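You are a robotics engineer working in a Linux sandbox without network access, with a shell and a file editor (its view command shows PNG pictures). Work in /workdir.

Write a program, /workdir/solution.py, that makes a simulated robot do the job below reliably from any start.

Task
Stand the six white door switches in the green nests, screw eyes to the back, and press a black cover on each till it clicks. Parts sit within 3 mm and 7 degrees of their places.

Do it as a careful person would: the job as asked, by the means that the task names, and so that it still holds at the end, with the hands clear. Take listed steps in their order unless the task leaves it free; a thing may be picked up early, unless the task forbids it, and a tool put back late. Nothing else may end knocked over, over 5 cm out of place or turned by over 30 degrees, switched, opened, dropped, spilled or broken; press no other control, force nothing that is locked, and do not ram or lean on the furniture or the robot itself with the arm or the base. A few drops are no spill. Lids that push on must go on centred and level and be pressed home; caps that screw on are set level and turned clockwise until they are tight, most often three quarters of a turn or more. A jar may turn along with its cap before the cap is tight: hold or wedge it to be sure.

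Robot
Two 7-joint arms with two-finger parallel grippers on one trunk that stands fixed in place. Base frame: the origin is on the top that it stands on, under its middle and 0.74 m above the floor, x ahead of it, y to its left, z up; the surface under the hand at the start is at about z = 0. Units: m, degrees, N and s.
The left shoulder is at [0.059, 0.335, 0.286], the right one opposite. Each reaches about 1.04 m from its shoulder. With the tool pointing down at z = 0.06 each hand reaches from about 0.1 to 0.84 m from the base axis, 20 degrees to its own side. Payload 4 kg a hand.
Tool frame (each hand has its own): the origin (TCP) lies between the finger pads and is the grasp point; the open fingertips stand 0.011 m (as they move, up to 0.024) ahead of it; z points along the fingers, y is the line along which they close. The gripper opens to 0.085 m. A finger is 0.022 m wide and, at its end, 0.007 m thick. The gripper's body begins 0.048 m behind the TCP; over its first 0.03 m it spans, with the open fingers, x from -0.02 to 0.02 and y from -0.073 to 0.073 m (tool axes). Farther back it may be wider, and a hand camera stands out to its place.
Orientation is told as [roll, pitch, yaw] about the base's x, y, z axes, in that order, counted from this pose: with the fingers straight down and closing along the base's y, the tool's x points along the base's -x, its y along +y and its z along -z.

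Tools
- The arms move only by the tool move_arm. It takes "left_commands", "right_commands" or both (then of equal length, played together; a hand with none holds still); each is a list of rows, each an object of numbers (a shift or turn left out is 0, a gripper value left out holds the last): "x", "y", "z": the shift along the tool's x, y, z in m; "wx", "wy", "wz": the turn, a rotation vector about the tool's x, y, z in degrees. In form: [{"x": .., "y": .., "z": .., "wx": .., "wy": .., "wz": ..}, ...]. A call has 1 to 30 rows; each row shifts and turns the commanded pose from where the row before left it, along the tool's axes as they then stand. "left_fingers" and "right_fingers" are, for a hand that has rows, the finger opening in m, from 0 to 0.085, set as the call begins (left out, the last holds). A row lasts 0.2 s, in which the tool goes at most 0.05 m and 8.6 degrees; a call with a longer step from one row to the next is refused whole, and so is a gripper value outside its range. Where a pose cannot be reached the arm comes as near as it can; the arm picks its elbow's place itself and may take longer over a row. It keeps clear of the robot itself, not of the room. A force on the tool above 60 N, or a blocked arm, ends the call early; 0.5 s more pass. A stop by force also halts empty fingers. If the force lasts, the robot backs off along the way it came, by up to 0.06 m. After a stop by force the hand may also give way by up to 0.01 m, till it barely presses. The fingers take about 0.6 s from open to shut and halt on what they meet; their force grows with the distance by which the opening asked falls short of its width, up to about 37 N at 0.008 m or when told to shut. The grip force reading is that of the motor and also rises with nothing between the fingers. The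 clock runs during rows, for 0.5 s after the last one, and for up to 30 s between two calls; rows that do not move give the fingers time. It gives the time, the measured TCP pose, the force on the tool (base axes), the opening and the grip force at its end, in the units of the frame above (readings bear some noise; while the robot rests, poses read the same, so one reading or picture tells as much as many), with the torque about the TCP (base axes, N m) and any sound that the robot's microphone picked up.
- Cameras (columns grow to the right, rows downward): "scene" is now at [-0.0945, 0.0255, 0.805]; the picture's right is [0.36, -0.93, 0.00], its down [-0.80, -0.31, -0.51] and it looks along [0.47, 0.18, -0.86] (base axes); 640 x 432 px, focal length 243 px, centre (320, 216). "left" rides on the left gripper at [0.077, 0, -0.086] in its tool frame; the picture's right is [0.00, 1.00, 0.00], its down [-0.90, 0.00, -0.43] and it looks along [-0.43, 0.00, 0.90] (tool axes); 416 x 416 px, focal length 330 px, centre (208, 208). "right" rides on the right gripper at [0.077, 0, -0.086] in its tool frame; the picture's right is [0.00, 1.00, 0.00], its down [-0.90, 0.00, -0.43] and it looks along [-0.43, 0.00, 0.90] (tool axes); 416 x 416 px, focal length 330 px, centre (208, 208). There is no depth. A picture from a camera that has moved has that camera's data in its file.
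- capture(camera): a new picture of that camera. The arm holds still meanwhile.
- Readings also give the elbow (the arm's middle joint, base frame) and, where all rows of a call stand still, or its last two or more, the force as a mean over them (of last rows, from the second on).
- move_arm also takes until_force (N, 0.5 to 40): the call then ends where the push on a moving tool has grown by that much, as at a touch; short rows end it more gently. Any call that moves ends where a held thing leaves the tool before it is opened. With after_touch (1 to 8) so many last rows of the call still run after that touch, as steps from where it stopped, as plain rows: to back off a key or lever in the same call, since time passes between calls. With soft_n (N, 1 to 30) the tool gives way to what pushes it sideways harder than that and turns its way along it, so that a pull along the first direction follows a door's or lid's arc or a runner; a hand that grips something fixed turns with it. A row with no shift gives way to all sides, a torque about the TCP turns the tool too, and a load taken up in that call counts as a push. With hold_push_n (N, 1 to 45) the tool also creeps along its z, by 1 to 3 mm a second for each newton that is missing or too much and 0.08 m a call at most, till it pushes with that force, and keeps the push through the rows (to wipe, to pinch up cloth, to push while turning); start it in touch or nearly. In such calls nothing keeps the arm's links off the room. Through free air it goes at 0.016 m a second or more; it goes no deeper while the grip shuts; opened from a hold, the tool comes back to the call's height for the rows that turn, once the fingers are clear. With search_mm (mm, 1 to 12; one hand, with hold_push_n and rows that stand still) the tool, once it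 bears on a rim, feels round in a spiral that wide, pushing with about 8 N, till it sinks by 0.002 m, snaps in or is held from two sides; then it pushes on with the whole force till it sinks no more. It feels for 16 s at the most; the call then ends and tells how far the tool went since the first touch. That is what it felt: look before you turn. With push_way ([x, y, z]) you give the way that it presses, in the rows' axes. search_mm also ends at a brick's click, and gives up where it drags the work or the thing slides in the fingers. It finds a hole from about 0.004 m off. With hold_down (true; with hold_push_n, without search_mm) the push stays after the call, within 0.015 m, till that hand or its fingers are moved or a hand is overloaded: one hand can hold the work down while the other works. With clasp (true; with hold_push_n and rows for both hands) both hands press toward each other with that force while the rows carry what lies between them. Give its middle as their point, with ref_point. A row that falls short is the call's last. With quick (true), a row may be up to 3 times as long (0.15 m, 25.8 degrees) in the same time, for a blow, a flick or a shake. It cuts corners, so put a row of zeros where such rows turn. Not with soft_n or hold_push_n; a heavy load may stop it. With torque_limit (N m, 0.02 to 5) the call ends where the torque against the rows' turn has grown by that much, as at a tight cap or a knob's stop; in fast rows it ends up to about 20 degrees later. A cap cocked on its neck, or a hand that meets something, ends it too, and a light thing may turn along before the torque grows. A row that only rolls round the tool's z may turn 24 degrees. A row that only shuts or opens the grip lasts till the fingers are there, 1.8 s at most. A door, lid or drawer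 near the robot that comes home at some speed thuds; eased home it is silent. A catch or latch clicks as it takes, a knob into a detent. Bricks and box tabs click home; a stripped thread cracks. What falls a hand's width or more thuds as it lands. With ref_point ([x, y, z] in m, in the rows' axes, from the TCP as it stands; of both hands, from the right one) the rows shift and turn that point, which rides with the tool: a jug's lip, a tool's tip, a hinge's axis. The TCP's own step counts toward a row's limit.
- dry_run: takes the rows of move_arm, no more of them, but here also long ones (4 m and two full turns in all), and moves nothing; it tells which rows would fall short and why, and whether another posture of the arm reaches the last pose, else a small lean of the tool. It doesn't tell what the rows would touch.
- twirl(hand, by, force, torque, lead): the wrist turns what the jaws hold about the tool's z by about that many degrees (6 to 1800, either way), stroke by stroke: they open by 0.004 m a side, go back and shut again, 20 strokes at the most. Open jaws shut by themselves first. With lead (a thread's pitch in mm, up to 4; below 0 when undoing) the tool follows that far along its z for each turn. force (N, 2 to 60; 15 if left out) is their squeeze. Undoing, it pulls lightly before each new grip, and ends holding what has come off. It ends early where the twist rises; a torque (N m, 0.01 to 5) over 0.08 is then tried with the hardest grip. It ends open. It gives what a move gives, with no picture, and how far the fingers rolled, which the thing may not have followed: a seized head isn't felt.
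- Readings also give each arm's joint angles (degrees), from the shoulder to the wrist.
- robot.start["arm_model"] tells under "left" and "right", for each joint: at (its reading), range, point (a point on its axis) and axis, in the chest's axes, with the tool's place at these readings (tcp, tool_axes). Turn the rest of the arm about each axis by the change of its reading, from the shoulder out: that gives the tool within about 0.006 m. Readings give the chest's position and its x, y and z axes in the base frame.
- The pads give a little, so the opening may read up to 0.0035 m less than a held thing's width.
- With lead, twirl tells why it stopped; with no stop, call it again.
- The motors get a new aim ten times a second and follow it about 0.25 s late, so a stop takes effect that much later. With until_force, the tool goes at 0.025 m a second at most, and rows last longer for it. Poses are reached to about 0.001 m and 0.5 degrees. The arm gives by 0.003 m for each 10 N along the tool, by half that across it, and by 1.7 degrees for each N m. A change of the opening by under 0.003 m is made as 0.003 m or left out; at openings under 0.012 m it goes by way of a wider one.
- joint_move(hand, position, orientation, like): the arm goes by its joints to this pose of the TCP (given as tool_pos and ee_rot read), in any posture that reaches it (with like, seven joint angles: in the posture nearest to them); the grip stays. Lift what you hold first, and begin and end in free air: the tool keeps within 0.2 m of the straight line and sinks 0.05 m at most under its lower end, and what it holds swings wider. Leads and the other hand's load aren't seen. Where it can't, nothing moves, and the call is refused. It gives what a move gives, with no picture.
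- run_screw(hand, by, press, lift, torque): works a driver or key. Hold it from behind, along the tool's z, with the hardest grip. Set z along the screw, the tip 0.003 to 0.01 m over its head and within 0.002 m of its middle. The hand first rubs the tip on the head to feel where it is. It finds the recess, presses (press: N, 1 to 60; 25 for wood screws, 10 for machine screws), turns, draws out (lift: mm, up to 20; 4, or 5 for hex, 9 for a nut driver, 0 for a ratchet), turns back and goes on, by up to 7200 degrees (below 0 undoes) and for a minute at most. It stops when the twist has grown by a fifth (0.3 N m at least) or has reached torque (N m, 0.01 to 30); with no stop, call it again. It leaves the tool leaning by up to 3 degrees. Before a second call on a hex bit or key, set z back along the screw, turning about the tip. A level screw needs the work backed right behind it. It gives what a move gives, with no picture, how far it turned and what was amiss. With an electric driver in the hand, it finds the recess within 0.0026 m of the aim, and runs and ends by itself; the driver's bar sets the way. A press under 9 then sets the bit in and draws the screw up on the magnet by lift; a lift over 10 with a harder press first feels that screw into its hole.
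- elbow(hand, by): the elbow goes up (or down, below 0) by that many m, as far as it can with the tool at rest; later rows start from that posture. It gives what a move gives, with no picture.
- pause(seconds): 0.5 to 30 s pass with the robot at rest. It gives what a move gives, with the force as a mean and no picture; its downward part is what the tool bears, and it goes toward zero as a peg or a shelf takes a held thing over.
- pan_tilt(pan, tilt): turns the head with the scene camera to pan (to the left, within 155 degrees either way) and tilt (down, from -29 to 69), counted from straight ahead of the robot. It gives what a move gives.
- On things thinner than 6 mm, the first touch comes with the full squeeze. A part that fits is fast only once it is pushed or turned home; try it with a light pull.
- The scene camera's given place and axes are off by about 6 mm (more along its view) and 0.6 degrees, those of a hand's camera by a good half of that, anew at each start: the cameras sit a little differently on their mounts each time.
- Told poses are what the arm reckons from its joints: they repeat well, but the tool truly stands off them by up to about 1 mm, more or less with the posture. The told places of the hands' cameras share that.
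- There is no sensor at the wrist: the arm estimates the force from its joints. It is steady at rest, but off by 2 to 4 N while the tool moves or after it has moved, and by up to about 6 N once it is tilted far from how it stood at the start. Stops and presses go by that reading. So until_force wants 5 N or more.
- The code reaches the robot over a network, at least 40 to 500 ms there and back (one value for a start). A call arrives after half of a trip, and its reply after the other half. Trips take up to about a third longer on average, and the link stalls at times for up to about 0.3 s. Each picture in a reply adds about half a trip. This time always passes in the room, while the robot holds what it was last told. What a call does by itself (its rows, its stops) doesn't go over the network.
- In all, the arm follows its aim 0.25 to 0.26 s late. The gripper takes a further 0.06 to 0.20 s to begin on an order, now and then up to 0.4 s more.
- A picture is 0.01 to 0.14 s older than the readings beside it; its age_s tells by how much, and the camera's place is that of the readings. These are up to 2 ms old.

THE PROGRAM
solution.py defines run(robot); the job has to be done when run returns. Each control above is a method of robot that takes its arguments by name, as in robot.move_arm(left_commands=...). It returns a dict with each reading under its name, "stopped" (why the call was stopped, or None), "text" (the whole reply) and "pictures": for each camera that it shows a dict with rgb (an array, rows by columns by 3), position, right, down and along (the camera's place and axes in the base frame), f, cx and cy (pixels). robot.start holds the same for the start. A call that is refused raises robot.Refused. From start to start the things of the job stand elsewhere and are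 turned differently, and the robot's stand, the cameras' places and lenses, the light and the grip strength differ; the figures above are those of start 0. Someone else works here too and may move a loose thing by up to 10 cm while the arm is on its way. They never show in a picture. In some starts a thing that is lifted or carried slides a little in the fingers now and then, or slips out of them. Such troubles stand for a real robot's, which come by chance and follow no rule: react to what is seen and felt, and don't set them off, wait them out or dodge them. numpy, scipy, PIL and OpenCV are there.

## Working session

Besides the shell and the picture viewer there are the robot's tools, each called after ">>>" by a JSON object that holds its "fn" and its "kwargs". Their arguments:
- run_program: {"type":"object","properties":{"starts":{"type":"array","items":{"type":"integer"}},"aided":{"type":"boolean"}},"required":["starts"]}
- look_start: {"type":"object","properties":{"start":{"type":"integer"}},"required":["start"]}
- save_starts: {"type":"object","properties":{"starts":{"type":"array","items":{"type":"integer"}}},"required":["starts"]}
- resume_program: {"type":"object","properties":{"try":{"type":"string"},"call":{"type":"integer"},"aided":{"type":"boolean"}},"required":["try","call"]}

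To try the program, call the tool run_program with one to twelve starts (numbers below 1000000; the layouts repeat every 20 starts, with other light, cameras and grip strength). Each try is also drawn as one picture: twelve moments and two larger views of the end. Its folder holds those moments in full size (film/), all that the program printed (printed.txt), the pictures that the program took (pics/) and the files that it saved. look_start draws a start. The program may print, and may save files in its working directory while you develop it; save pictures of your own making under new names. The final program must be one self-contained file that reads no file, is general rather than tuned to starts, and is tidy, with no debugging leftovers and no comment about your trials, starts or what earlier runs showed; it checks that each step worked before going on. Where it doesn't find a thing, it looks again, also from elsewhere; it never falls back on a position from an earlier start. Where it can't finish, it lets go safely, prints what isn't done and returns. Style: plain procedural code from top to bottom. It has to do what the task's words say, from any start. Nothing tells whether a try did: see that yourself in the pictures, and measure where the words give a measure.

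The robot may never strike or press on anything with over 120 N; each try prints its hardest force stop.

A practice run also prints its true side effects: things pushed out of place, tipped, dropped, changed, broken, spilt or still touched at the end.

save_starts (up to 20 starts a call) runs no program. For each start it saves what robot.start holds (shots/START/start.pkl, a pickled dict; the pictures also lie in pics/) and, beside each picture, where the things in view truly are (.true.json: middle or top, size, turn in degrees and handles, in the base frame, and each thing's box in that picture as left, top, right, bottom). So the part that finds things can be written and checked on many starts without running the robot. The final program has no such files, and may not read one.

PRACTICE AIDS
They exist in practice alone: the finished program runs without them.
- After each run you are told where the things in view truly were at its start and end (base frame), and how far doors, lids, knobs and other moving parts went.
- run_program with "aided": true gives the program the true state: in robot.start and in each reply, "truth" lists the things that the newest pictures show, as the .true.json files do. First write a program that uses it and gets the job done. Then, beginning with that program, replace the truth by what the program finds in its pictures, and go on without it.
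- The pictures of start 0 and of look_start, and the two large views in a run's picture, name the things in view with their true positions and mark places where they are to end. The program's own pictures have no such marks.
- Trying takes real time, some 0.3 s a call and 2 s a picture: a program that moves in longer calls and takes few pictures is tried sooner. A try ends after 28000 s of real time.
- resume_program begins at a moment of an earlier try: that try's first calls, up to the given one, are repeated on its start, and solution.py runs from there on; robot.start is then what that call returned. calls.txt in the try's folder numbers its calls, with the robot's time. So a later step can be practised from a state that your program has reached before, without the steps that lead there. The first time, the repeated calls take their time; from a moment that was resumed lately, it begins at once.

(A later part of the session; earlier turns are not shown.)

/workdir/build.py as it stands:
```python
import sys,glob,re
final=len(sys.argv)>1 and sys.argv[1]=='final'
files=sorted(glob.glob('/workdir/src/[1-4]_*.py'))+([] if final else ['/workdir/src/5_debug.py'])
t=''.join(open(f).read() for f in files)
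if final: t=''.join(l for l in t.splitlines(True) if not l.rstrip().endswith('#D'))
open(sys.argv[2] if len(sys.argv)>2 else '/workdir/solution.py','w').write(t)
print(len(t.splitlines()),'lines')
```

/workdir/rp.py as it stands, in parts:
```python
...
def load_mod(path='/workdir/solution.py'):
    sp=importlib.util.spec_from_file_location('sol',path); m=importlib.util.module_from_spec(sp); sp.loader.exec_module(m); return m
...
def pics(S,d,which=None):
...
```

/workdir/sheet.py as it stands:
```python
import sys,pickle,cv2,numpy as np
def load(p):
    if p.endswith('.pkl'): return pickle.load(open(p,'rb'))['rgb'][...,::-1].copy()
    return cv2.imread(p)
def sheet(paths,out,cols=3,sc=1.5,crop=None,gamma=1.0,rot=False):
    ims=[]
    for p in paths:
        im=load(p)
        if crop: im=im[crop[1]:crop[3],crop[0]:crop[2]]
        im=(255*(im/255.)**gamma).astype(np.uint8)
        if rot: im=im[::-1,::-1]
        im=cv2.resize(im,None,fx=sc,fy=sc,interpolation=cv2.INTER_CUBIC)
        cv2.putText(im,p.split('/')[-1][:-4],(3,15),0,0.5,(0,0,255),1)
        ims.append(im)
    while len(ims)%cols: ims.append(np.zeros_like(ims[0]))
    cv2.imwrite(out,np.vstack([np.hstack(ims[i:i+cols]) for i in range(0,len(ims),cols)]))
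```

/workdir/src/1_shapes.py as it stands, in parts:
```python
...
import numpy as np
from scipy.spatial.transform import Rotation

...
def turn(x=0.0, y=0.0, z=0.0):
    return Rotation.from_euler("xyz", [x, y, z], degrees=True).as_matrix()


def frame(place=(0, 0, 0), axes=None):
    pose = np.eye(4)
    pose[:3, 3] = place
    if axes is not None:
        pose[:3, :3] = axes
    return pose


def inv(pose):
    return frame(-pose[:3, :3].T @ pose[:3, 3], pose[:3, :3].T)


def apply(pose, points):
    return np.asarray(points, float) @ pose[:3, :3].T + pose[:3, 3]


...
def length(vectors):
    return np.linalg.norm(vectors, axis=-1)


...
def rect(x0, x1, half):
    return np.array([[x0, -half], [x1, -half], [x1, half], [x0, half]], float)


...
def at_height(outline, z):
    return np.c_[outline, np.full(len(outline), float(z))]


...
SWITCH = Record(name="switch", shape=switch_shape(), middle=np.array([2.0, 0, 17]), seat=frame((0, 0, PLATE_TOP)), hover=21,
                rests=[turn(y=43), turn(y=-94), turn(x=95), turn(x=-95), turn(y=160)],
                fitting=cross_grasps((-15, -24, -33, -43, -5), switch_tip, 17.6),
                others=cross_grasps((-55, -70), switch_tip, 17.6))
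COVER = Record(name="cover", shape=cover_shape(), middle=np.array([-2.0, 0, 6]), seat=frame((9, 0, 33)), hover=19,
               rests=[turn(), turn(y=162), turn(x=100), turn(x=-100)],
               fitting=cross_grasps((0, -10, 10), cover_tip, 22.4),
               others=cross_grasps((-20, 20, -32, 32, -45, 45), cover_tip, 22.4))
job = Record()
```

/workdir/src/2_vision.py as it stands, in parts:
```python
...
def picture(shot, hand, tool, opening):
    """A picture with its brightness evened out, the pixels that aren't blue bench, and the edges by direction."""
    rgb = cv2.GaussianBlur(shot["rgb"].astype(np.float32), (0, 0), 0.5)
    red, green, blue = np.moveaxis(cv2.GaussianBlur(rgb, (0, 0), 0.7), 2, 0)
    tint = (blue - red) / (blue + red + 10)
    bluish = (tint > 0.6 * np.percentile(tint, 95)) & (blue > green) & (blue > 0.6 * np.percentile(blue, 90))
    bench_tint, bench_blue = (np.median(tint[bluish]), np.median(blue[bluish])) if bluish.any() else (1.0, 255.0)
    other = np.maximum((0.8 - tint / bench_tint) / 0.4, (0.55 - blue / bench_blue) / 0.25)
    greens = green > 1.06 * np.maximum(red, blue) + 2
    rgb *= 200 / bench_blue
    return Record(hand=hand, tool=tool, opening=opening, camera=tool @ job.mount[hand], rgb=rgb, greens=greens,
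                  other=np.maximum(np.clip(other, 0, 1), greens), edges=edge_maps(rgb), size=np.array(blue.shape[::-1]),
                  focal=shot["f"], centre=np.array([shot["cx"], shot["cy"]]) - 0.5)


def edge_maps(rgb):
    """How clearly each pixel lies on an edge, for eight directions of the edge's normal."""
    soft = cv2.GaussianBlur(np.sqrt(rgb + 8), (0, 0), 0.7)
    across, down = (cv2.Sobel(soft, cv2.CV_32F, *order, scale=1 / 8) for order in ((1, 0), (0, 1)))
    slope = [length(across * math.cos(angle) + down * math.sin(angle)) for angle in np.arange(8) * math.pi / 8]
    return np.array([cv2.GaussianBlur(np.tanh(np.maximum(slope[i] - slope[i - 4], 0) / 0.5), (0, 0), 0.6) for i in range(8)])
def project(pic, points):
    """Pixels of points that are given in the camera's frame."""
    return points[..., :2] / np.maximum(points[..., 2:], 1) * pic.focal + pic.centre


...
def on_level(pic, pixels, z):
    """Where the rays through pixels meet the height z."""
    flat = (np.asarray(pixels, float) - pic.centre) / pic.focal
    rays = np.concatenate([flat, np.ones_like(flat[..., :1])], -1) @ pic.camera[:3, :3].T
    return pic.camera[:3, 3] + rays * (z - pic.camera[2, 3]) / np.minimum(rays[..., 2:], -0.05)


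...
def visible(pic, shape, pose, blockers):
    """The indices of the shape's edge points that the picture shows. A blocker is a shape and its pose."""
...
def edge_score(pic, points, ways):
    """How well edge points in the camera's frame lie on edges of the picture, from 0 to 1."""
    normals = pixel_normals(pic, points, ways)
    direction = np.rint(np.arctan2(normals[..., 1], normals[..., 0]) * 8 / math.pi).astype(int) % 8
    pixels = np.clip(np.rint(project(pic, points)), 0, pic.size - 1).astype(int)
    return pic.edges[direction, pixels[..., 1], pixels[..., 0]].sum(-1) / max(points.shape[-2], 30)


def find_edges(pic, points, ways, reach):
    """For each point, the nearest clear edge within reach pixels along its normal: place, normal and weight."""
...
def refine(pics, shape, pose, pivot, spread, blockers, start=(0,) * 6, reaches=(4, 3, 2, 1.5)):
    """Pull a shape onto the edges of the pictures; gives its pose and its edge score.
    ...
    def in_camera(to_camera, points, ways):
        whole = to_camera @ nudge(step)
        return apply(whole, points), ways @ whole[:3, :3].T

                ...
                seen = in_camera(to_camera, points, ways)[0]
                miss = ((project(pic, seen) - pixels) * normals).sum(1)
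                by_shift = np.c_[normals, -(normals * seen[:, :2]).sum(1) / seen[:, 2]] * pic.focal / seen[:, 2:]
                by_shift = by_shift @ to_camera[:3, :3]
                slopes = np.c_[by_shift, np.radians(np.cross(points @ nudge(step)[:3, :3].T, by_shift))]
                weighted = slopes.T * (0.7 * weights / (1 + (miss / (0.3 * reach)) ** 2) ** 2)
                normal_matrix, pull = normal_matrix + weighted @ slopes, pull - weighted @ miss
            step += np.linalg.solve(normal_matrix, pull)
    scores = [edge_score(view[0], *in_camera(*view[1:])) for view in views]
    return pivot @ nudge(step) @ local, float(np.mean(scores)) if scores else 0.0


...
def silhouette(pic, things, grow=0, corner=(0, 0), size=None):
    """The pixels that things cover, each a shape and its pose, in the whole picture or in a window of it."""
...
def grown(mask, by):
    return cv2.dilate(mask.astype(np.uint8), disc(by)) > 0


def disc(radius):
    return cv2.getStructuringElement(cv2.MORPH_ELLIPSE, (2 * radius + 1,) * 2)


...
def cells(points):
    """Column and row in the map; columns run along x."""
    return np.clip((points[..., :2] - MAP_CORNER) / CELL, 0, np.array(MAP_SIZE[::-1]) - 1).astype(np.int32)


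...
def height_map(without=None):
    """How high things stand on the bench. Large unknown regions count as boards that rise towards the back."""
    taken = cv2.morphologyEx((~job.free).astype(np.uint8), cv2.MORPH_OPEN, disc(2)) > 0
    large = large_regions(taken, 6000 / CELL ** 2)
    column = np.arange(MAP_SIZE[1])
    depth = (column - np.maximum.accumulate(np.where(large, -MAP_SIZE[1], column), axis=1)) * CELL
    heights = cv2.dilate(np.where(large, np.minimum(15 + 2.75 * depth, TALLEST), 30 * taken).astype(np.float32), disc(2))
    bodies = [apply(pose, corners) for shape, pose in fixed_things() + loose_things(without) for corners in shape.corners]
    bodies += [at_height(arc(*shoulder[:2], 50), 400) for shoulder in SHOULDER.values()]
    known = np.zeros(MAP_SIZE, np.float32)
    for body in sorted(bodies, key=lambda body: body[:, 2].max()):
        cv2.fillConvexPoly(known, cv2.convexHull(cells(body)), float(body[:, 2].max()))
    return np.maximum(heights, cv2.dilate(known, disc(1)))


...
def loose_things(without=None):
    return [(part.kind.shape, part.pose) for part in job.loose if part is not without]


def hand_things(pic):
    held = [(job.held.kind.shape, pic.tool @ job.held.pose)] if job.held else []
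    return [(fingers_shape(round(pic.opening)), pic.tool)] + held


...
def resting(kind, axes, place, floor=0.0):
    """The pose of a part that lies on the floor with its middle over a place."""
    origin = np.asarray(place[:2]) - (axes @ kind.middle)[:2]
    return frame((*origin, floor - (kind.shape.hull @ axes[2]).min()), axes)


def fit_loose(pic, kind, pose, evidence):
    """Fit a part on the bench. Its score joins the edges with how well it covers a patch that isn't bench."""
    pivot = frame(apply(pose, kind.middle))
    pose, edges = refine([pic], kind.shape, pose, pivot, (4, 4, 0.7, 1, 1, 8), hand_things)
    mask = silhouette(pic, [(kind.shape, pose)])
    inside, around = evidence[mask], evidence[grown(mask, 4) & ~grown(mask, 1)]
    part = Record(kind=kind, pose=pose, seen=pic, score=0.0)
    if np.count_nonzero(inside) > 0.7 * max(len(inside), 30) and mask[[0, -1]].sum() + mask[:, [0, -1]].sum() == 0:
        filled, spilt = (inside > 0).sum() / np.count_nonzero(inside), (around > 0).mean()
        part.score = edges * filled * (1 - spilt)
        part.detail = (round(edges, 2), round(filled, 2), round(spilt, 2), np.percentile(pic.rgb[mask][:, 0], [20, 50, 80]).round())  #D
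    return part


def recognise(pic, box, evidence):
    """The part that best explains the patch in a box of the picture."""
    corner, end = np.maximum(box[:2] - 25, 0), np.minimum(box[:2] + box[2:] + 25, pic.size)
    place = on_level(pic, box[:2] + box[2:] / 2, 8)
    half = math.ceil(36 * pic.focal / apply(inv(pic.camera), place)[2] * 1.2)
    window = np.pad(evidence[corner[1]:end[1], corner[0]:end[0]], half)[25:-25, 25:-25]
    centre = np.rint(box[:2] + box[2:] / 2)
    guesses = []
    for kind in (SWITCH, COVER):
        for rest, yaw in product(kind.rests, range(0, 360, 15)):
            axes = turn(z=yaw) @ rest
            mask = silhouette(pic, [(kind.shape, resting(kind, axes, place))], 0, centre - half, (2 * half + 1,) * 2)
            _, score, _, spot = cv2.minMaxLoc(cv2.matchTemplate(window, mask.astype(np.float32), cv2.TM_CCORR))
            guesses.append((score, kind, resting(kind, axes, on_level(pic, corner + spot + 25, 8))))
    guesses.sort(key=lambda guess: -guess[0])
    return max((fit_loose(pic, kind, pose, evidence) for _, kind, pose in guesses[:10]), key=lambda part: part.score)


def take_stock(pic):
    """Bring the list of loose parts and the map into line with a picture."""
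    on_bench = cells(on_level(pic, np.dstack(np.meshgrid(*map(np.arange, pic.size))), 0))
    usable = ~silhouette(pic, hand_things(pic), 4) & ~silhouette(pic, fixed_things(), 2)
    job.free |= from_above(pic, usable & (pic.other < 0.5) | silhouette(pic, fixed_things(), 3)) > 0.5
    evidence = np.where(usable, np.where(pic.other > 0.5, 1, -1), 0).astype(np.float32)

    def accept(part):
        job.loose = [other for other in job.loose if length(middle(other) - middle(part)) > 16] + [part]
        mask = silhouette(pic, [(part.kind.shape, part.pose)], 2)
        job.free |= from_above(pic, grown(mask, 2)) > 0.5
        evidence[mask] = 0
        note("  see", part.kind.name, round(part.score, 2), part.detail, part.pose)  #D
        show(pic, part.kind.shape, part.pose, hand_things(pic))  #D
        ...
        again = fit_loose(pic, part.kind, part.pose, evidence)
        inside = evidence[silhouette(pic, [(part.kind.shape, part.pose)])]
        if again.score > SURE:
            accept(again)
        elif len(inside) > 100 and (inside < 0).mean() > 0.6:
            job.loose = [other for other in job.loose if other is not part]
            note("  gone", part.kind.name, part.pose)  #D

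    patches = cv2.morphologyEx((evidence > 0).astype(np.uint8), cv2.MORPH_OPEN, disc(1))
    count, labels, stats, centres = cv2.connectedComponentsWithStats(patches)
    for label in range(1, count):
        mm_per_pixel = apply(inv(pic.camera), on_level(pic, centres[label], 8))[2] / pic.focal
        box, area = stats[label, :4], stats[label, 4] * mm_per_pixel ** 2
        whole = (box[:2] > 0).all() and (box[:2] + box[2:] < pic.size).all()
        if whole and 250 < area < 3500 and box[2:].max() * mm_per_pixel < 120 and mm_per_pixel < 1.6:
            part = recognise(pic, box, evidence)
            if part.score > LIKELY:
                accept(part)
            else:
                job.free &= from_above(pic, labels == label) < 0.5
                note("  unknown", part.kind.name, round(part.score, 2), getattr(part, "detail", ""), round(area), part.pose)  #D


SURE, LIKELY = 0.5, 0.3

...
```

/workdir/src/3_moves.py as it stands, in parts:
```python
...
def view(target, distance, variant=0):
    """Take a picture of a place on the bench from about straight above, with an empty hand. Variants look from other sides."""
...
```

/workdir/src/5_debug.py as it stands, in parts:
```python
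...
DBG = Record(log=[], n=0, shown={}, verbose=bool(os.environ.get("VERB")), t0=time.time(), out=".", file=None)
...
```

View /workdir/v/a.png

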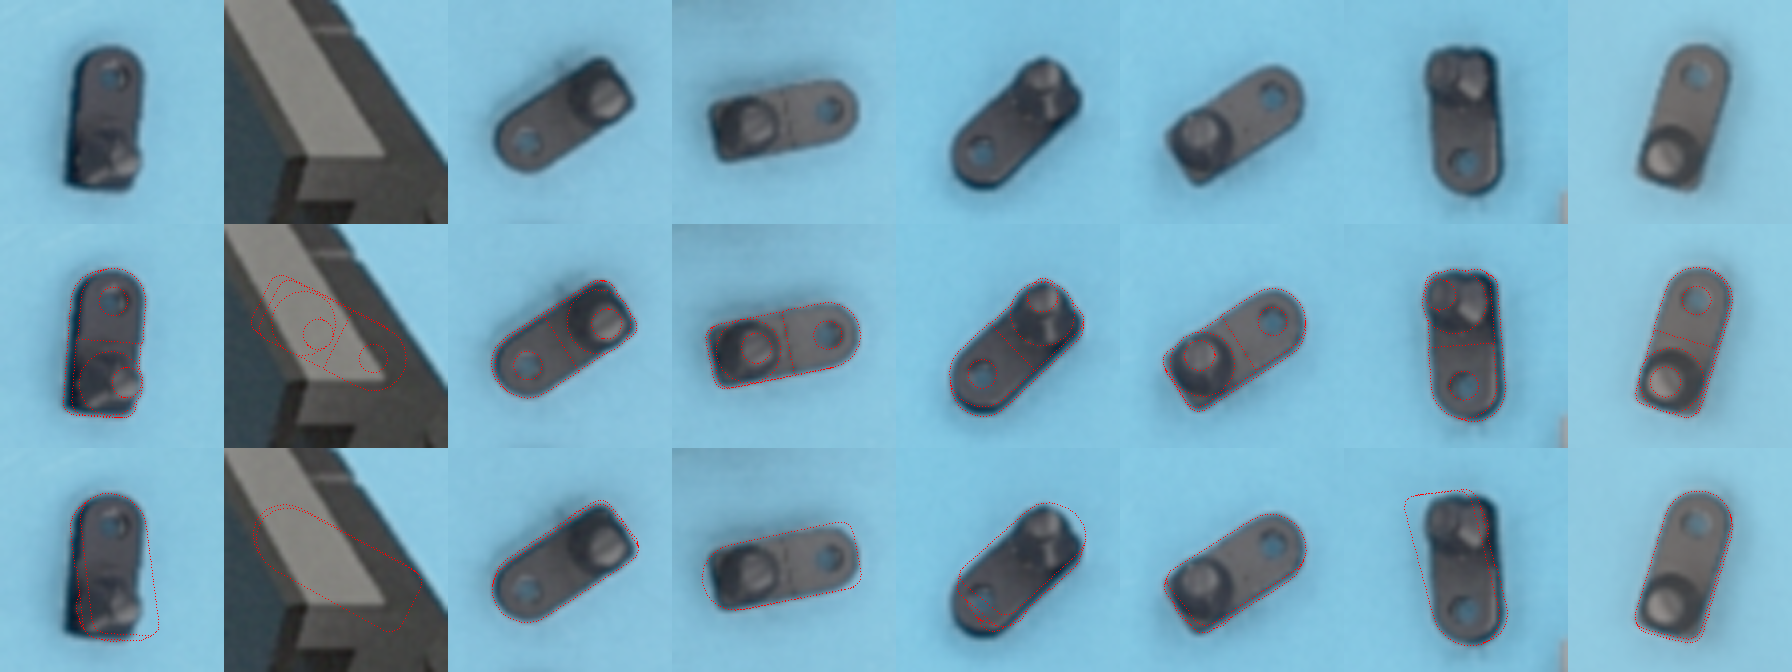

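```bash
cd /workdir; python3 - <<'E'
p='src/2_vision.py'; t=open(p).read()
t=t.replace('''    rgb *= 200 / bench_blue
    return Record(hand=hand, tool=tool, opening=opening, camera=tool @ job.mount[hand], rgb=rgb, greens=greens,
                  other=np.maximum(np.clip(other, 0, 1), greens), edges=edge_maps(rgb), size=np.array(blue.shape[::-1]),
                  focal=shot["f"], centre=np.array([shot["cx"], shot["cy"]]) - 0.5)


def edge_maps(rgb):
    """How clearly each pixel lies on an edge, for eight directions of the edge's normal."""
    soft = cv2.GaussianBlur(np.sqrt(rgb + 8), (0, 0), 0.7)
''','''    rgb *= 200 / bench_blue
    soft = cv2.GaussianBlur(np.sqrt(rgb + 8), (0, 0), 0.6)
    lines = cv2.Canny(np.clip(soft * 12, 0, 255).astype(np.uint8), 18, 30, L2gradient=True) > 0
    return Record(hand=hand, tool=tool, opening=opening, camera=tool @ job.mount[hand], rgb=rgb, greens=greens,
                  other=(other > 0.5) | greens, edges=edge_maps(soft), lines=lines, size=np.array(blue.shape[::-1]),
                  focal=shot["f"], centre=np.array([shot["cx"], shot["cy"]]) - 0.5)


def edge_maps(soft):
    """How clearly each pixel lies on an edge, for eight directions of the edge's normal."""
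''')
t=t.replace('''    scores = [edge_score(view[0], *in_camera(*view[1:])) for view in views]
    return''','''    scores = []
    for pic, *edges in views:
        points, ways = in_camera(*edges)
        pixels, _, weights = find_edges(pic, points, ways, 2)
        scores.append((np.sqrt(weights) * np.exp(-(length(pixels - project(pic, points)) / 0.9) ** 2)).mean())
    return''')
a=t.index('def fit_loose'); b=t.index('def recognise')
t=t[:a]+'''def explained(pic, shape, pose, blockers, region):
    """The share of the picture's lines in a region that lie on edges of the shape."""
    points = apply(inv(pic.camera) @ pose, shape.points[visible(pic, shape, pose, blockers)])
    lines = np.argwhere(pic.lines & region)[:, ::-1]
    if len(points) == 0 or len(lines) == 0:
        return 0.0
    return float((KDTree(project(pic, points)).query(lines)[0] < math.hypot(1.1, 0.5 * pic.focal / points[0, 2])).mean())


def fit_loose(pic, kind, pose, evidence):
    """Fit a part on the bench. Its score joins the edges with how well it covers a patch that isn't bench."""
    pivot = frame(apply(pose, kind.middle))
    pose, edges = refine([pic], kind.shape, pose, pivot, (4, 4, 0.7, 1, 1, 8), hand_things)
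    mask = silhouette(pic, [(kind.shape, pose)])
    inside, around = evidence[mask], evidence[grown(mask, 4) & ~grown(mask, 1)]
    part = Record(kind=kind, pose=pose, seen=pic, score=0.0)
    if np.count_nonzero(inside) > 0.7 * max(len(inside), 30) and mask[[0, -1]].sum() + mask[:, [0, -1]].sum() == 0:
        filled, spilt = (inside > 0).sum() / np.count_nonzero(inside), (around > 0).mean()
        lines = explained(pic, kind.shape, pose, hand_things(pic), grown(mask, 3) & (evidence != 0))
        part.score = math.sqrt(edges) * lines * filled * (1 - spilt)
        part.detail = (round(edges, 2), round(lines, 2), round(float(filled), 2), round(float(spilt), 2), np.percentile(pic.rgb[mask][:, 0], [20, 50, 80]).round())  #D
    return part


'''+t[b:]
a=t.index('def recognise'); b=t.index('    guesses.sort')
t=t[:a]+'''def recognise(pic, box, evidence):
    """The part that best explains the patch in a box of the picture."""
    centre = box[:2] + box[2:] // 2
    place = on_level(pic, centre, 8)
    half, play = math.ceil(40 * pic.focal / apply(inv(pic.camera), place)[2]), int(box[2:].max() // 3)
    window = cv2.getRectSubPix(evidence, (2 * (half + play) + 1,) * 2, tuple(map(float, centre)))
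    guesses = []
    for kind in (SWITCH, COVER):
        for rest, yaw in product(kind.rests, range(0, 360, 15)):
            axes = turn(z=yaw) @ rest
            mask = silhouette(pic, [(kind.shape, resting(kind, axes, place))], 0, centre - half, (2 * half + 1,) * 2)
            _, score, _, spot = cv2.minMaxLoc(cv2.matchTemplate(window, mask.astype(np.float32), cv2.TM_CCORR))
            guesses.append((score, kind, resting(kind, axes, on_level(pic, centre + spot - play, 8))))
'''+t[b:]
t=t.replace('guesses[:10]','guesses[:14]')
t=t.replace('usable & (pic.other < 0.5) |','usable & ~pic.other |').replace('np.where(pic.other > 0.5, 1, -1)','np.where(grown(pic.other & usable, 1), 1, -1)')
t=t.replace('''    on_bench = cells(on_level(pic, np.dstack(np.meshgrid(*map(np.arange, pic.size))), 0))\n''','')
t=t.replace("cv2.MORPH_OPEN, disc(1))\n    count","cv2.MORPH_OPEN, disc(2))\n    count")
t=t.replace('''            else:
                job.free &=''','''            elif not (silhouette(pic, loose_things()) & (labels == label)).any() and (evidence[grown(labels == label, 2)] != 0).all():
                job.free &=''')
t=t.replace('''[(apply(nest, at_height(rect(-19, 31, 13), 0)), 1) for nest in [np.eye(4)]][:0] + \\
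                    ''','')
open(p,'w').write(t)
p='src/1_shapes.py'; t=open(p).read()
t=t.replace("from scipy.spatial.transform","from scipy.spatial import KDTree\nfrom scipy.spatial.transform")
open(p,'w').write(t)
E
python3 build.py; cat > t_stock.py <<'E'
from rp import *
import time
S=load_mod(); d=sys.argv[1]; S.DBG.verbose=True; S.DBG.out='/tmp/rp'; os.makedirs('/tmp/rp',exist_ok=True)
P=pics(S,d,[int(a) for a in sys.argv[2:]])
fx=[l for l in open(d+'/log.txt') if ' fixture ' in l][0]; v=[float(a) for a in re.findall(r'-?\d+\.\d+',fx.split('<')[1])]
S.job.fixture=S.frame(v[:3],S.turn(*v[3:])); S.job.fitted=[[]]; S.job.free=np.zeros(S.MAP_SIZE,bool)
for n,p in P.items():
    S.DBG.n=n; S.job.loose=[]; t=time.time(); S.take_stock(p); print(round(time.time()-t,1),'s')
H=S.height_map(); cv2.imwrite('v/h.png',cv2.applyColorMap(np.clip(np.sqrt(H)*13,0,255).astype(np.uint8),cv2.COLORMAP_JET).T.T.transpose(1,0,2)[::-1,::-1])
E
python3 t_stock.py runs/005_start0 11 14 17 20 28 36 | cut -c1-150
```

```text
1149 lines
 11   see switch 0.75 [0.75 0.96 1.0 0.09 (122 179 214)] <227.3 -15.9 3.1|0.1 43.0 13.3>
 11   see switch 0.7 [0.74 0.86 1.0 0.05 (115 176 207)] <307.7 -8.2 3.1|-0.3 42.9 -20.2>
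 11   see switch 0.72 [0.78 0.95 1.0 0.14 (147 188 219)] <226.6 -76.8 3.1|0.1 43.1 0.6>
 11   see switch 0.73 [0.71 0.89 0.99 0.02 (87 147 192)] <387.8 -8.2 3.1|0.3 42.8 -19.6>
 11   see switch 0.72 [0.78 0.84 1.0 0.03 (111 169 203)] <307.0 -75.8 3.2|0.1 43.1 -4.4>
 11   see switch 0.75 [0.73 0.93 0.98 0.04 (86 145 181)] <386.9 -78.4 3.0|0.1 42.7 6.9>
 11   unknown switch 0.27 [0.49 0.62 0.64 0.03 (66 96 199)] 493 <387.3 -241.3 35.5|-179.5 19.9 -102.1>
2.7 s
 14   see switch 0.32 [0.43 0.64 0.98 0.23 (102 194 222)] <331.2 -277.3 3.2|0.3 43.1 75.2>
 14   see switch 0.75 [0.71 0.94 0.97 0.03 (95 150 171)] <227.2 -76.0 3.0|-0.2 42.6 0.2>
 14   see switch 0.69 [0.69 0.9 0.96 0.03 (98 151 168)] <227.6 -15.1 3.0|0.3 42.7 13.7>
 14   see switch 0.69 [0.63 0.94 0.95 0.02 (95 166 184)] <307.3 -75.2 3.1|-0.1 42.8 -4.7>
 14   see switch 0.72 [0.71 0.98 0.92 0.04 (79 145 195)] <308.4 -7.4 3.1|0.2 42.8 -20.0>
 14   see switch 0.77 [0.71 1.0 1.0 0.08 (99 171 186)] <387.7 -77.5 3.2|0.6 43.0 6.9>
2.3 s
 17   see cover 0.76 [0.8 0.89 0.95 0.0 (27 46 55)] <149.4 304.4 -0.1|0.2 0.0 71.5>
 17   see cover 0.66 [0.69 0.84 0.96 0.0 (18 30 40)] <221.6 387.0 -0.1|0.2 0.1 145.9>
 17   see cover 0.77 [0.72 0.94 0.97 0.0 (21 34 43)] <211.1 241.2 -0.1|0.2 -0.1 -87.0>
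 17   see switch 0.75 [0.76 0.9 0.97 0.01 (99 132 163)] <226.9 -16.0 3.0|-0.6 42.7 13.3>
 17   see switch 0.73 [0.73 0.88 0.97 0.0 (96 130 158)] <226.4 -77.2 3.1|-0.6 42.9 0.7>
1.9 s
 20   see cover 0.64 [0.73 0.81 0.93 0.0 (21 35 45)] <220.8 387.0 0.0|-0.2 -0.3 144.7>
 20   see cover 0.65 [0.66 0.85 0.93 0.0 (19 30 39)] <402.1 384.6 -0.1|0.1 -0.1 -138.1>
 20   see cover 0.74 [0.73 0.94 0.92 0.0 (29 46 55)] <380.9 286.1 -0.1|0.0 -0.1 32.7>
 20   see cover 0.69 [0.73 0.85 0.96 0.0 (23 34 42)] <210.9 241.0 -0.1|0.1 -0.1 -85.8>
 20   see switch 0.71 [0.73 0.89 0.96 0.02 (83 132 183)] <386.8 -8.6 3.0|-0.7 42.7 -21.2>
 20   see switch 0.77 [0.79 0.88 1.0 0.02 (104 143 182)] <306.5 -8.7 3.0|-0.7 42.6 -19.8>
 20   see switch 0.76 [0.77 0.88 1.0 0.02 (87 127 173)] <386.0 -79.1 3.1|-0.7 43.0 6.6>
 20   see cover 0.35 [0.47 0.56 0.91 0.0 (64 135 193)] <241.9 -80.7 -0.0|0.0 0.1 5.1>
 20   see switch 0.77 [0.78 0.89 1.0 0.02 (104 137 176)] <305.7 -76.6 3.0|-0.8 42.7 -4.2>
3.2 s
 28   see cover 0.63 [0.65 0.84 0.94 0.0 (33 42 53)] <211.5 240.9 -0.2|0.0 0.3 -85.5>
 28   see cover 0.64 [0.67 0.81 0.97 0.0 (30 38 50)] <149.2 304.5 -0.1|-0.2 -0.3 70.1>
 28   see cover 0.71 [0.69 0.89 0.96 0.0 (35 51 60)] <381.7 286.6 -0.1|-0.2 -0.0 33.7>
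 28   see cover 0.71 [0.7 0.9 0.94 0.0 (37 47 52)] <221.8 387.4 -0.1|0.3 0.0 144.7>
 28   see cover 0.8 [0.81 0.93 0.95 0.0 (36 52 61)] <320.8 421.6 -0.0|0.0 -0.1 117.0>
 28   see cover 0.77 [0.76 0.92 0.97 0.0 (38 56 63)] <402.4 385.5 -0.0|0.3 -0.1 -137.1>
 28   see switch 0.36 [0.5 0.72 1.0 0.31 (153 168 187)] <187.1 590.4 35.5|-179.8 19.8 7.8>
2.7 s
 36   see switch 0.55 [0.75 0.67 1.0 0.05 (117 175 213)] <307.2 -7.3 3.1|0.1 42.9 -19.7>
 36   see switch 0.6 [0.78 0.7 1.0 0.04 (119 157 203)] <306.3 -75.2 3.1|-0.2 43.0 -4.2>
 36   see switch 0.55 [0.79 0.69 0.94 0.05 (79 143 194)] <387.2 -7.5 3.2|-0.7 42.5 -20.9>
2.8 s
```

View /workdir/v/h.png

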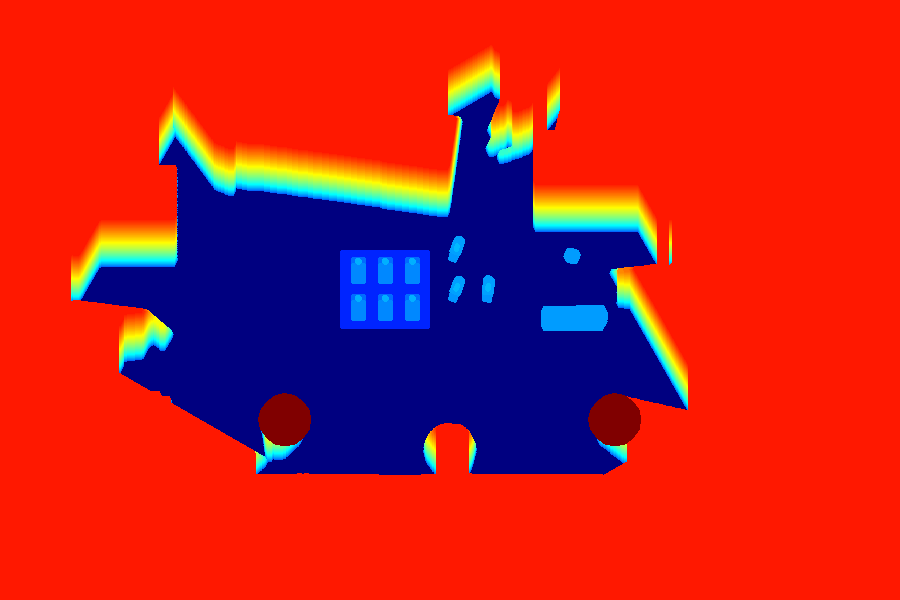

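```bash
cd /workdir; sed -i 's/SURE, LIKELY = 0.5, 0.3/SURE, LIKELY = 0.5, 0.42/' src/2_vision.py; python3 build.py
```

```text
1149 lines
```

>>> {"fn": "run_program", "kwargs": {"starts": [0,1,2]}}

```text
start 0: the program ran to its end; ended at 452 s after 189 calls; force stops 0; side effects: none; picture: runs/006_start0/film.png
truly, at the start (base frame, m): white door switch middle [0.242, -0.011, 0.008], turned 13.0 degrees; white door switch middle [0.242, -0.076, 0.008], turned 1.0 degrees; white door switch middle [0.322, -0.013, 0.008], turned -20.0 degrees; white door switch middle [0.322, -0.076, 0.008], turned -4.0 degrees; white door switch middle [0.402, -0.013, 0.008], turned -20.0 degrees; white door switch middle [0.402, -0.076, 0.008], turned 7.0 degrees; black switch cover middle [0.402, 0.386, 0.008], turned -137.0 degrees; black switch cover middle [0.221, 0.388, 0.008], turned 145.0 degrees; black switch cover middle [0.32, 0.422, 0.008], turned 117.0 degrees; black switch cover middle [0.381, 0.287, 0.008], turned 33.0 degrees; black switch cover middle [0.211, 0.242, 0.008], turned -86.0 degrees; black switch cover middle [0.149, 0.305, 0.008], turned 71.0 degrees; fifth switch plunger middle [0.405, -0.014, 0.031], slid to 0.0 (shut 0.0, open 0.008); third switch plunger middle [0.325, -0.014, 0.031], slid to 0.0 (shut 0.0, open 0.008); sixth switch plunger middle [0.406, -0.075, 0.031], slid to 0.0 (shut 0.0, open 0.008); fourth switch plunger middle [0.326, -0.076, 0.031], slid to 0.0 (shut 0.0, open 0.008)
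truly, at the end (base frame, m): white door switch middle [0.289, 0.076, 0.024], turned 0.0 degrees; white door switch middle [0.288, 0.13, 0.024], turned 0.0 degrees; white door switch middle [0.363, 0.076, 0.024], turned 0.0 degrees; white door switch middle [0.289, 0.184, 0.024], turned 0.0 degrees; white door switch middle [0.363, 0.184, 0.024], turned 0.0 degrees; white door switch middle [0.363, 0.13, 0.024], turned 0.0 degrees; black switch cover middle [0.402, 0.386, 0.008], turned -137.0 degrees; black switch cover middle [0.221, 0.388, 0.008], turned 145.0 degrees; black switch cover middle [0.32, 0.422, 0.008], turned 117.0 degrees; black switch cover middle [0.381, 0.287, 0.008], turned 33.0 degrees; black switch cover middle [0.211, 0.242, 0.008], turned -86.0 degrees; black switch cover middle [0.149, 0.305, 0.008], turned 71.0 degrees; leaflet middle [0.466, 0.76, 0.133], turned -90.0 degrees; red push seal middle [0.234, 0.592, 0.018], turned -90.0 degrees; red push seal middle [0.186, 0.592, 0.018], turned -90.0 degrees; grey returnable box middle [0.214, 0.754, 0.02], turned -90.0 degrees
truly, parts that move: fifth switch plunger slides from 0 (shut) to 8 (open) mm: 0 at the start, 0 to 0 on the way, 0 at the end; third switch plunger slides from 0 (shut) to 8 (open) mm: 0 at the start, 0 to 0 on the way, 0 at the end; sixth switch plunger slides from 0 (shut) to 8 (open) mm: 0 at the start, 0 to 0 on the way, 0 at the end; fourth switch plunger slides from 0 (shut) to 8 (open) mm: 0 at the start, 0 to 0 on the way, 0 at the end; second switch plunger slides from 0 (shut) to 8 (open) mm: 0 at the start, 0 to 0 on the way, 0 at the end; first switch plunger slides from 0 (shut) to 8 (open) mm: 0 at the start, 0 to 0 on the way, 0 at the end; fifth cover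 tip slides from 0 (shut) to 4 (open) mm: 0 at the start, 0 to 0 on the way, 0 at the end; sixth cover tip slides from 0 (shut) to 4 (open) mm: 0 at the start, 0 to 0 on the way, 0 at the end
6 of 6 switches stand in their nests, and 0 of 6 covers are pressed on.

start 1: the program ran to its end; ended at 457 s after 202 calls; force stops 0; side effects: none; picture: runs/006_start1/film.png
truly, at the start (base frame, m): white door switch middle [0.242, -0.011, 0.008], turned 13.0 degrees; white door switch middle [0.242, -0.076, 0.008], turned 1.0 degrees; white door switch middle [0.322, -0.013, 0.008], turned -20.0 degrees; white door switch middle [0.322, -0.076, 0.008], turned -4.0 degrees; white door switch middle [0.402, -0.013, 0.008], turned -20.0 degrees; white door switch middle [0.402, -0.076, 0.008], turned 7.0 degrees; black switch cover middle [0.275, 0.261, 0.008], turned -97.0 degrees; black switch cover middle [0.32, 0.405, 0.008], turned 114.0 degrees; black switch cover middle [0.206, 0.056, 0.008], turned 179.0 degrees; black switch cover middle [0.347, 0.25, 0.008], turned 107.0 degrees; black switch cover middle [0.459, 0.373, 0.008], turned -164.0 degrees; black switch cover middle [0.177, 0.183, 0.008], turned -77.0 degrees; fifth cover tip middle [0.472, 0.377, 0.018], slid to 0.0 (shut 0.0, open 0.004); second cover tip middle [0.326, 0.392, 0.018], slid to 0.0 (shut 0.0, open 0.004); fifth switch plunger middle [0.405, -0.014, 0.031], slid to 0.0 (shut 0.0, open 0.008); sixth switch plunger middle [0.406, -0.075, 0.031], slid to 0.0 (shut 0.0, open 0.008)
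truly, at the end (base frame, m): white door switch middle [0.288, 0.076, 0.024], turned 0.0 degrees; white door switch middle [0.289, 0.13, 0.024], turned 0.0 degrees; white door switch middle [0.363, 0.076, 0.024], turned 0.0 degrees; white door switch middle [0.288, 0.184, 0.024], turned 0.0 degrees; white door switch middle [0.363, 0.184, 0.024], turned 0.0 degrees; white door switch middle [0.363, 0.13, 0.024], turned 0.0 degrees; black switch cover middle [0.275, 0.261, 0.008], turned -97.0 degrees; black switch cover middle [0.32, 0.405, 0.008], turned 114.0 degrees; black switch cover middle [0.206, 0.056, 0.008], turned 179.0 degrees; black switch cover middle [0.347, 0.25, 0.008], turned 107.0 degrees; black switch cover middle [0.459, 0.373, 0.008], turned -164.0 degrees; black switch cover middle [0.177, 0.183, 0.008], turned -77.0 degrees; leaflet middle [0.467, 0.76, 0.133], turned -90.0 degrees; red push seal middle [0.234, 0.592, 0.018], turned -90.0 degrees; red push seal middle [0.186, 0.592, 0.018], turned -90.0 degrees; grey returnable box middle [0.214, 0.754, 0.02], turned -90.0 degrees
truly, parts that move: fifth cover tip slides from 0 (shut) to 4 (open) mm: 0 at the start, 0 to 0 on the way, 0 at the end; second cover tip slides from 0 (shut) to 4 (open) mm: 0 at the start, 0 to 0 on the way, 0 at the end; fifth switch plunger slides from 0 (shut) to 8 (open) mm: 0 at the start, 0 to 0 on the way, 0 at the end; sixth switch plunger slides from 0 (shut) to 8 (open) mm: 0 at the start, 0 to 0 on the way, 0 at the end; third switch plunger slides from 0 (shut) to 8 (open) mm: 0 at the start, 0 to 0 on the way, 0 at the end; fourth switch plunger slides from 0 (shut) to 8 (open) mm: 0 at the start, 0 to 0 on the way, 0 at the end; second switch plunger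 slides from 0 (shut) to 8 (open) mm: 0 at the start, 0 to 0 on the way, 0 at the end; first switch plunger slides from 0 (shut) to 8 (open) mm: 0 at the start, 0 to 0 on the way, 0 at the end
6 of 6 switches stand in their nests, and 0 of 6 covers are pressed on.

start 2: the program ran to its end; ended at 372 s after 185 calls; force stops 3, the hardest at 65 N; side effects: none; picture: runs/006_start2/film.png
truly, at the start (base frame, m): white door switch middle [0.242, 0.089, 0.008], turned 13.0 degrees; white door switch middle [0.242, 0.024, 0.008], turned 1.0 degrees; white door switch middle [0.322, 0.087, 0.008], turned -20.0 degrees; white door switch middle [0.322, 0.024, 0.008], turned -4.0 degrees; white door switch middle [0.402, 0.087, 0.008], turned -20.0 degrees; white door switch middle [0.402, 0.024, 0.008], turned 7.0 degrees; black switch cover middle [0.169, 0.223, 0.008], turned 145.0 degrees; black switch cover middle [0.378, 0.465, 0.008], turned -55.0 degrees; black switch cover middle [0.198, 0.346, 0.008], turned 37.0 degrees; black switch cover middle [0.329, 0.401, 0.008], turned 167.0 degrees; black switch cover middle [0.28, 0.483, 0.008], turned 29.0 degrees; sixth switch plunger middle [0.406, 0.025, 0.031], slid to 0.0 (shut 0.0, open 0.008); fourth switch plunger middle [0.326, 0.024, 0.031], slid to 0.0 (shut 0.0, open 0.008); fifth switch plunger middle [0.405, 0.086, 0.031], slid to 0.0 (shut 0.0, open 0.008); third switch plunger middle [0.325, 0.086, 0.031], slid to 0.0 (shut 0.0, open 0.008); steel spring middle [0.333, -0.105, 0.007], turned -90.0 degrees
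truly, at the end (base frame, m): white door switch middle [0.289, 0.284, 0.024], turned 0.0 degrees; white door switch middle [0.289, 0.176, 0.024], turned 0.0 degrees; white door switch middle [0.362, 0.284, 0.024], turned 0.0 degrees; white door switch middle [0.289, 0.23, 0.024], turned 0.0 degrees; white door switch middle [0.362, 0.176, 0.024], turned 0.0 degrees; white door switch middle [0.363, 0.23, 0.024], turned 0.0 degrees; black switch cover middle [0.169, 0.223, 0.008], turned 145.0 degrees; black switch cover middle [0.378, 0.465, 0.008], turned -55.0 degrees; black switch cover middle [0.087, 0.447, 0.008], turned -49.0 degrees; black switch cover middle [0.198, 0.346, 0.008], turned 37.0 degrees; black switch cover middle [0.329, 0.401, 0.008], turned 167.0 degrees; black switch cover middle [0.28, 0.483, 0.008], turned 29.0 degrees; red push seal middle [0.234, 0.692, 0.018], turned -90.0 degrees; leaflet middle [0.467, 0.86, 0.133], turned -90.0 degrees; sixth cover tip middle [0.267, 0.477, 0.018], slid to 0.0 (shut 0.0, open 0.004); second cover tip middle [0.37, 0.477, 0.018], slid to 0.0 (shut 0.0, open 0.004)
truly, parts that move: sixth switch plunger slides from 0 (shut) to 8 (open) mm: 0 at the start, 0 to 0 on the way, 0 at the end; fourth switch plunger slides from 0 (shut) to 8 (open) mm: 0 at the start, 0 to 0 on the way, 0 at the end; fifth switch plunger slides from 0 (shut) to 8 (open) mm: 0 at the start, 0 to 0 on the way, 0 at the end; third switch plunger slides from 0 (shut) to 8 (open) mm: 0 at the start, 0 to 0 on the way, 0 at the end; second switch plunger slides from 0 (shut) to 8 (open) mm: 0 at the start, 0 to 0 on the way, 0 at the end; first switch plunger slides from 0 (shut) to 8 (open) mm: 0 at the start, 0 to 0 on the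 way, 0 at the end; first cover tip slides from 0 (shut) to 4 (open) mm: 0 at the start, 0 to 0 on the way, 0 at the end; second cover tip slides from 0 (shut) to 4 (open) mm: 0 at the start, 0 to 0 on the way, 0 at the end
6 of 6 switches stand in their nests, and 0 of 6 covers are pressed on.
```

```bash
cd /workdir; grep -v " see \| unknown \|refit fix" runs/006_start2/log.txt | cut -c1-210 | head -70; ls -l --time-style=full-iso runs/006_start0/fit_*.jpg runs/006_start0/log.txt | awk '{print substr($7,1,8),$9}' | sed 's/runs.006_start0.//' | tr '\n' ' '
```

```text
  8 calibrate right 39.9 (-2.3 3.28 -4.74 -0.04 -0.22 0.03) 0.93
  8 calibrate right 85.3 (-2.43 3.39 -4.9 -0.01 -0.16 0) 0.9
 19     move right 25 {} <289.4 -657.7 340.0|180.0 0.0 -55.0> err (76.5 71.3 -6.9) 22.0 F [0.7 1.9 1.2] w 85.3 stopped in row 24 (right hand): the force on the tool passed its limit at 65 N (the readings are fr
 19 park failed right
 25 calibrate left 39.9 (1.34 0.75 -8.05 0.04 -0.08 -0.05) 0.93
 25 calibrate left 85.3 (1.22 0.85 -8.66 0.09 -0.05 -0.14) 0.89
 26 nest pattern 0.8 <317.0 229.0 0.0|0.0 0.0 0.0>
 26 fixture 0.93 <316.8 228.8 0.2|-0.0 0.0 0.0>
 27 PLAN switch left nest 2 part <387.2 91.4 3.0|0.5 42.5 -18.7> tool <411.4 82.9 39.7|179.6 -27.5 161.1> to <347.9 174.8 54.6|-180.0 15.0 -180.0>
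 34   grip 17.6 39.1 err (1.2 -0.5 0.8)
 39   in hand 0.77 (0.59 0.03 -0.56 -0.58 -1.17 0.06)
 41   in hand 0.77 (-1.12 0 1.53 -0.11 2.71 -0.2)
 43   in hand 0.79 (-0.12 -0.02 0.21 -0.06 0.07 0.02)
 45     move left 6 {'until_force': 8} <346.9 176.0 54.8|-179.3 16.5 179.9> err (0.2 0.2 0.9) 0.2 F [0.5 2.1 3.5] w 17.6 stopped in row 6 (left hand): the force on the tool changed by as much as was asked; the 
 45   insert (0.2 0.2 -1.1) [0.5 2.1 3.5]
 48   in nest switch 2 0.84 (0.18 0.06 -0.39 0.16 -1.9 0.09)
 49     move left 30 {} <320.5 625.6 325.0|179.3 -0.8 40.3> err (-0.6 -0.4 1.4) 0.2 F [0.3 -0.7 0.9] w 33.6 None 
 50     move left 3 {} <289.4 657.7 340.0|180.0 0.0 55.0> err (-0.7 -1 1.6) 0.3 F [-0.2 -0.3 0.8] w 33.6 None 
 52 PLAN switch right nest 0 part <306.8 92.5 3.4|0.5 43.5 -19.1> tool <331.5 83.5 39.7|179.6 -28.5 160.7> to <347.8 284.0 54.9|180.0 15.0 -180.0>
 53     move right 1 {'right_fingers': 0.033} <365.9 -586.4 333.1|173.0 -0.2 -34.1> err (-0.2 1.4 -1.2) 2.4 F [0.4 -1.6 2.7] w 32.8 None 
 55     move right 28 {} <331.5 83.5 330.0|179.6 -28.5 160.7> err (7.8 2.4 22.2) 2.4 F [-0.3 -2.4 2.5] w 32.8 None 
 61   grip 17.6 38.8 err (-0.2 0.3 0.2)
 66   in hand 0.74 (0.07 0.01 -0.62 0.37 -0.39 0.09)
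 68   in hand 0.73 (-0.69 0.05 0.79 -0.07 -0.28 0.05)
 70   insert (0.3 0.2 -0.8) [0.1 -0.9 4.3]
 73   in nest switch 0 0.85 (0.29 0.14 -0.71 0.23 -1.75 -0.13)
 74 PLAN switch right nest 1 part <386.5 21.0 3.0|0.1 42.6 7.7> tool <409.6 24.0 42.4|179.9 -18.6 -172.4> to <343.7 229.8 55.3|180.0 24.1 -179.9>
 80   grip 17.6 39.3 err (-0.1 0 0.5)
 85   in hand 0.76 (-0.23 0.01 -0.53 -0.64 -0.04 -0.23)
 87   in hand 0.77 (0.01 0.02 -0.02 -0.19 0.08 -0.12)
 89     move right 6 {'until_force': 8} <343.6 230.3 52.9|-179.2 24.1 179.7> err (-0 -0.3 1.7) 0.4 F [-1.0 -2.2 4.9] w 17.6 None 
 89   insert (-0 -0.3 -0.3) [-1.0 -2.2 4.9]
 92   in nest switch 1 0.84 (0.4 -0.16 -0.4 0.27 -0.55 -0.61)
 93 PLAN switch right nest 3 part <226.1 84.8 3.2|-0.1 43.1 13.0> tool <251.5 90.7 39.7|-179.9 -28.1 -167.0> to <273.6 283.7 54.8|-179.9 15.0 -179.9>
 99   grip 17.6 38.5 err (0.1 0 0.2)
104   in hand 0.75 (0.14 0.01 -0.72 0.62 0.47 0.02)
106   in hand 0.74 (0.16 -0.01 -0.16 0.14 0 -0.05)
108     move right 6 {'until_force': 8} <273.8 283.7 52.5|179.2 15.5 -180.0> err (-0.2 0 1.9) 0.1 F [-2.6 -1.9 6.7] w 17.6 None 
108   insert (-0.2 0 -0.1) [-2.6 -1.9 6.7]
109     move right 1 {'right_fingers': 0.033} <273.8 283.7 52.5|179.2 15.5 -180.0> err (-0.3 -0.1 1.7) 0.2 F [-2.2 -0.8 2.8] w 33.6 None 
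111   in nest switch 3 0.86 (0.44 0.19 -0.32 -0.01 -1.28 0.06)
112 PLAN switch right nest 4 part <305.7 24.6 3.4|-0.2 43.8 -4.3> tool <332.1 22.8 39.6|-179.8 -28.8 175.8> to <273.7 229.9 54.8|-180.0 15.0 -179.9>
118   grip 17.6 38.8 err (-0.1 -0.8 -0.2)
123   in hand 0.75 (0.51 0 -0.42 -2 -0.69 0.28)
125   in hand 0.76 (-0.01 0.01 -0.12 -0.39 -0.3 -0.03)
127     move right 6 {'until_force': 8} <274.3 230.7 52.4|-177.4 14.1 -179.7> err (0.1 0.3 1.9) 0.3 F [-1.1 -2.5 6.8] w 17.6 None 
127   insert (0.1 0.3 -0.1) [-1.1 -2.5 6.8]
130   in nest switch 4 0.84 (0.76 0.21 -0.32 0.27 -1.8 -0.02)
131 PLAN switch right nest 5 part <225.9 23.6 3.2|0.3 43.4 0.7> tool <252.1 23.7 39.6|179.8 -28.4 -179.4> to <273.5 175.9 55.1|-179.9 15.1 -179.9>
137   grip 17.6 39.1 err (0.5 -0.1 -0.4)
142   in hand 0.76 (0.75 -0 -0.62 1.08 -0.81 -0.06)
144     move right 6 {'until_force': 8} <275.3 175.5 52.3|179.0 14.2 -180.0> err (0 0.3 2.3) 0.3 F [0.0 -0.7 5.3] w 17.6 None 
144   insert (0 0.3 0.3) [0.0 -0.7 5.3]
145     move right 1 {'right_fingers': 0.033} <275.3 175.5 52.3|179.0 14.2 -180.0> err (-0.1 0.1 2.1) 0.4 F [0.3 -0.4 1.1] w 33.6 None 
147   in nest switch 5 0.83 (1.34 0.48 -0.19 0.64 -1.47 -0.14)
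147 NO PLAN [<378.0 465.0 -0.1|0.4 -0.0 -55.8> <279.7 483.2 0.1|-0.0 -0.1 28.9> <329.0 401.0 -0.1|0.2 0.1 167.2> <85.9 447.0 -0.0|0.4 0.0 -50.1> <197.3 345.7 -0.1|-0.1 0.1 36.2> <168.8 222.7 -0.0|-0.1 -0.0 144.
162     move right 27 {} <289.4 -657.7 340.0|180.0 0.0 -55.0> err (132 76.1 -6.1) 11.9 F [-0.6 -1.6 2.1] w 84.8 stopped in row 26 (right hand): the force on the tool passed its limit at 65 N (the readings are f
162 park failed right
165 NO PLAN [<378.7 464.8 -0.1|0.5 -0.2 -55.5> <279.9 482.8 -0.1|-0.2 -0.1 28.8> <329.7 400.5 -0.1|0.6 0.1 167.1> <85.9 447.0 -0.0|0.4 0.0 -50.1> <197.9 345.4 -0.0|-0.2 -0.1 36.4> <169.3 222.1 0.0|-0.2 -0.2 143
172     move left 30 {} <333.0 623.5 339.1|-179.6 0.5 40.3> err (1.7 -0.4 -0) 0.3 F [1.4 -0.2 0.4] w 84.8 None 
175     move right 27 {} <158.3 120.9 325.9|180.0 -10.0 -60.0> err (14.4 6.2 14.4) 1.9 F [0.5 -0.7 0.7] w 84.8 None 
181     move right 29 {} <289.4 -657.7 340.0|180.0 0.0 -55.0> err (110.4 68 -7.4) 18.6 F [0.3 -0.2 1.9] w 84.8 stopped in row 27 (right hand): the force on the tool passed its limit at 65 N (the readings are fr
181 park failed right
19:51:52 fit_011.jpg 19:51:53 fit_014.jpg 19:51:56 fit_017.jpg 19:51:57 fit_020.jpg 19:51:58 fit_028.jpg 19:52:23 fit_035.jpg 19:52:37 fit_043.jpg 19:52:41 fit_045.jpg 19:52:50 fit_050.jpg 19:52:55 fit_054.jpg 19:53:09 fit_062.jpg 19:53:18 fit_067.jpg 19:53:42 fit_077.jpg 19:53:56 fit_085.jpg 19:53:59 fit_087.jpg 19:54:08 fit_092.jpg 19:54:12 fit_096.jpg 19:54:25 fit_104.jpg 19:54:35 fit_109.jpg 19:54:58 fit_119.jpg 19:55:14 fit_127.jpg 19:55:23 fit_132.jpg 19:55:28 fit_136.jpg 19:55:43 fit_144.jpg 19:55:52 fit_149.jpg 20:04:40 fit_159.jpg 20:04:40 fit_162.jpg 20:04:40 fit_167.jpg 20:12:17 fit_174.jpg 20:12:18 fit_181.jpg 20:12:18 fit_184.jpg 20:12:19 fit_188.jpg 20:12:19 log.txt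 
```

```bash
cd /workdir; for s in 1 2; do ls -l --time-style=full-iso runs/006_start$s/fit_*.jpg | awk '{print substr($7,1,8)}' | sed -n '1p;$p' | tr '\n' ' '; echo; done; python3 -c "
from sheet import sheet
sheet(['shots/2/pics/000_scene.png','shots/9/pics/000_scene.png'],'v/a.png',2,1.5)
" || ls shots/2/pics; ls runs/006_start2/film
```

```text
19:51:50 20:16:12 
19:51:49 20:04:53 
00_0s.png
01_18s.png
02_36s.png
03_59s.png
04_77s.png
05_104s.png
06_133s.png
07_156s.png
08_187s.png
09_249s.png
10_316s.png
11_372s.png
```

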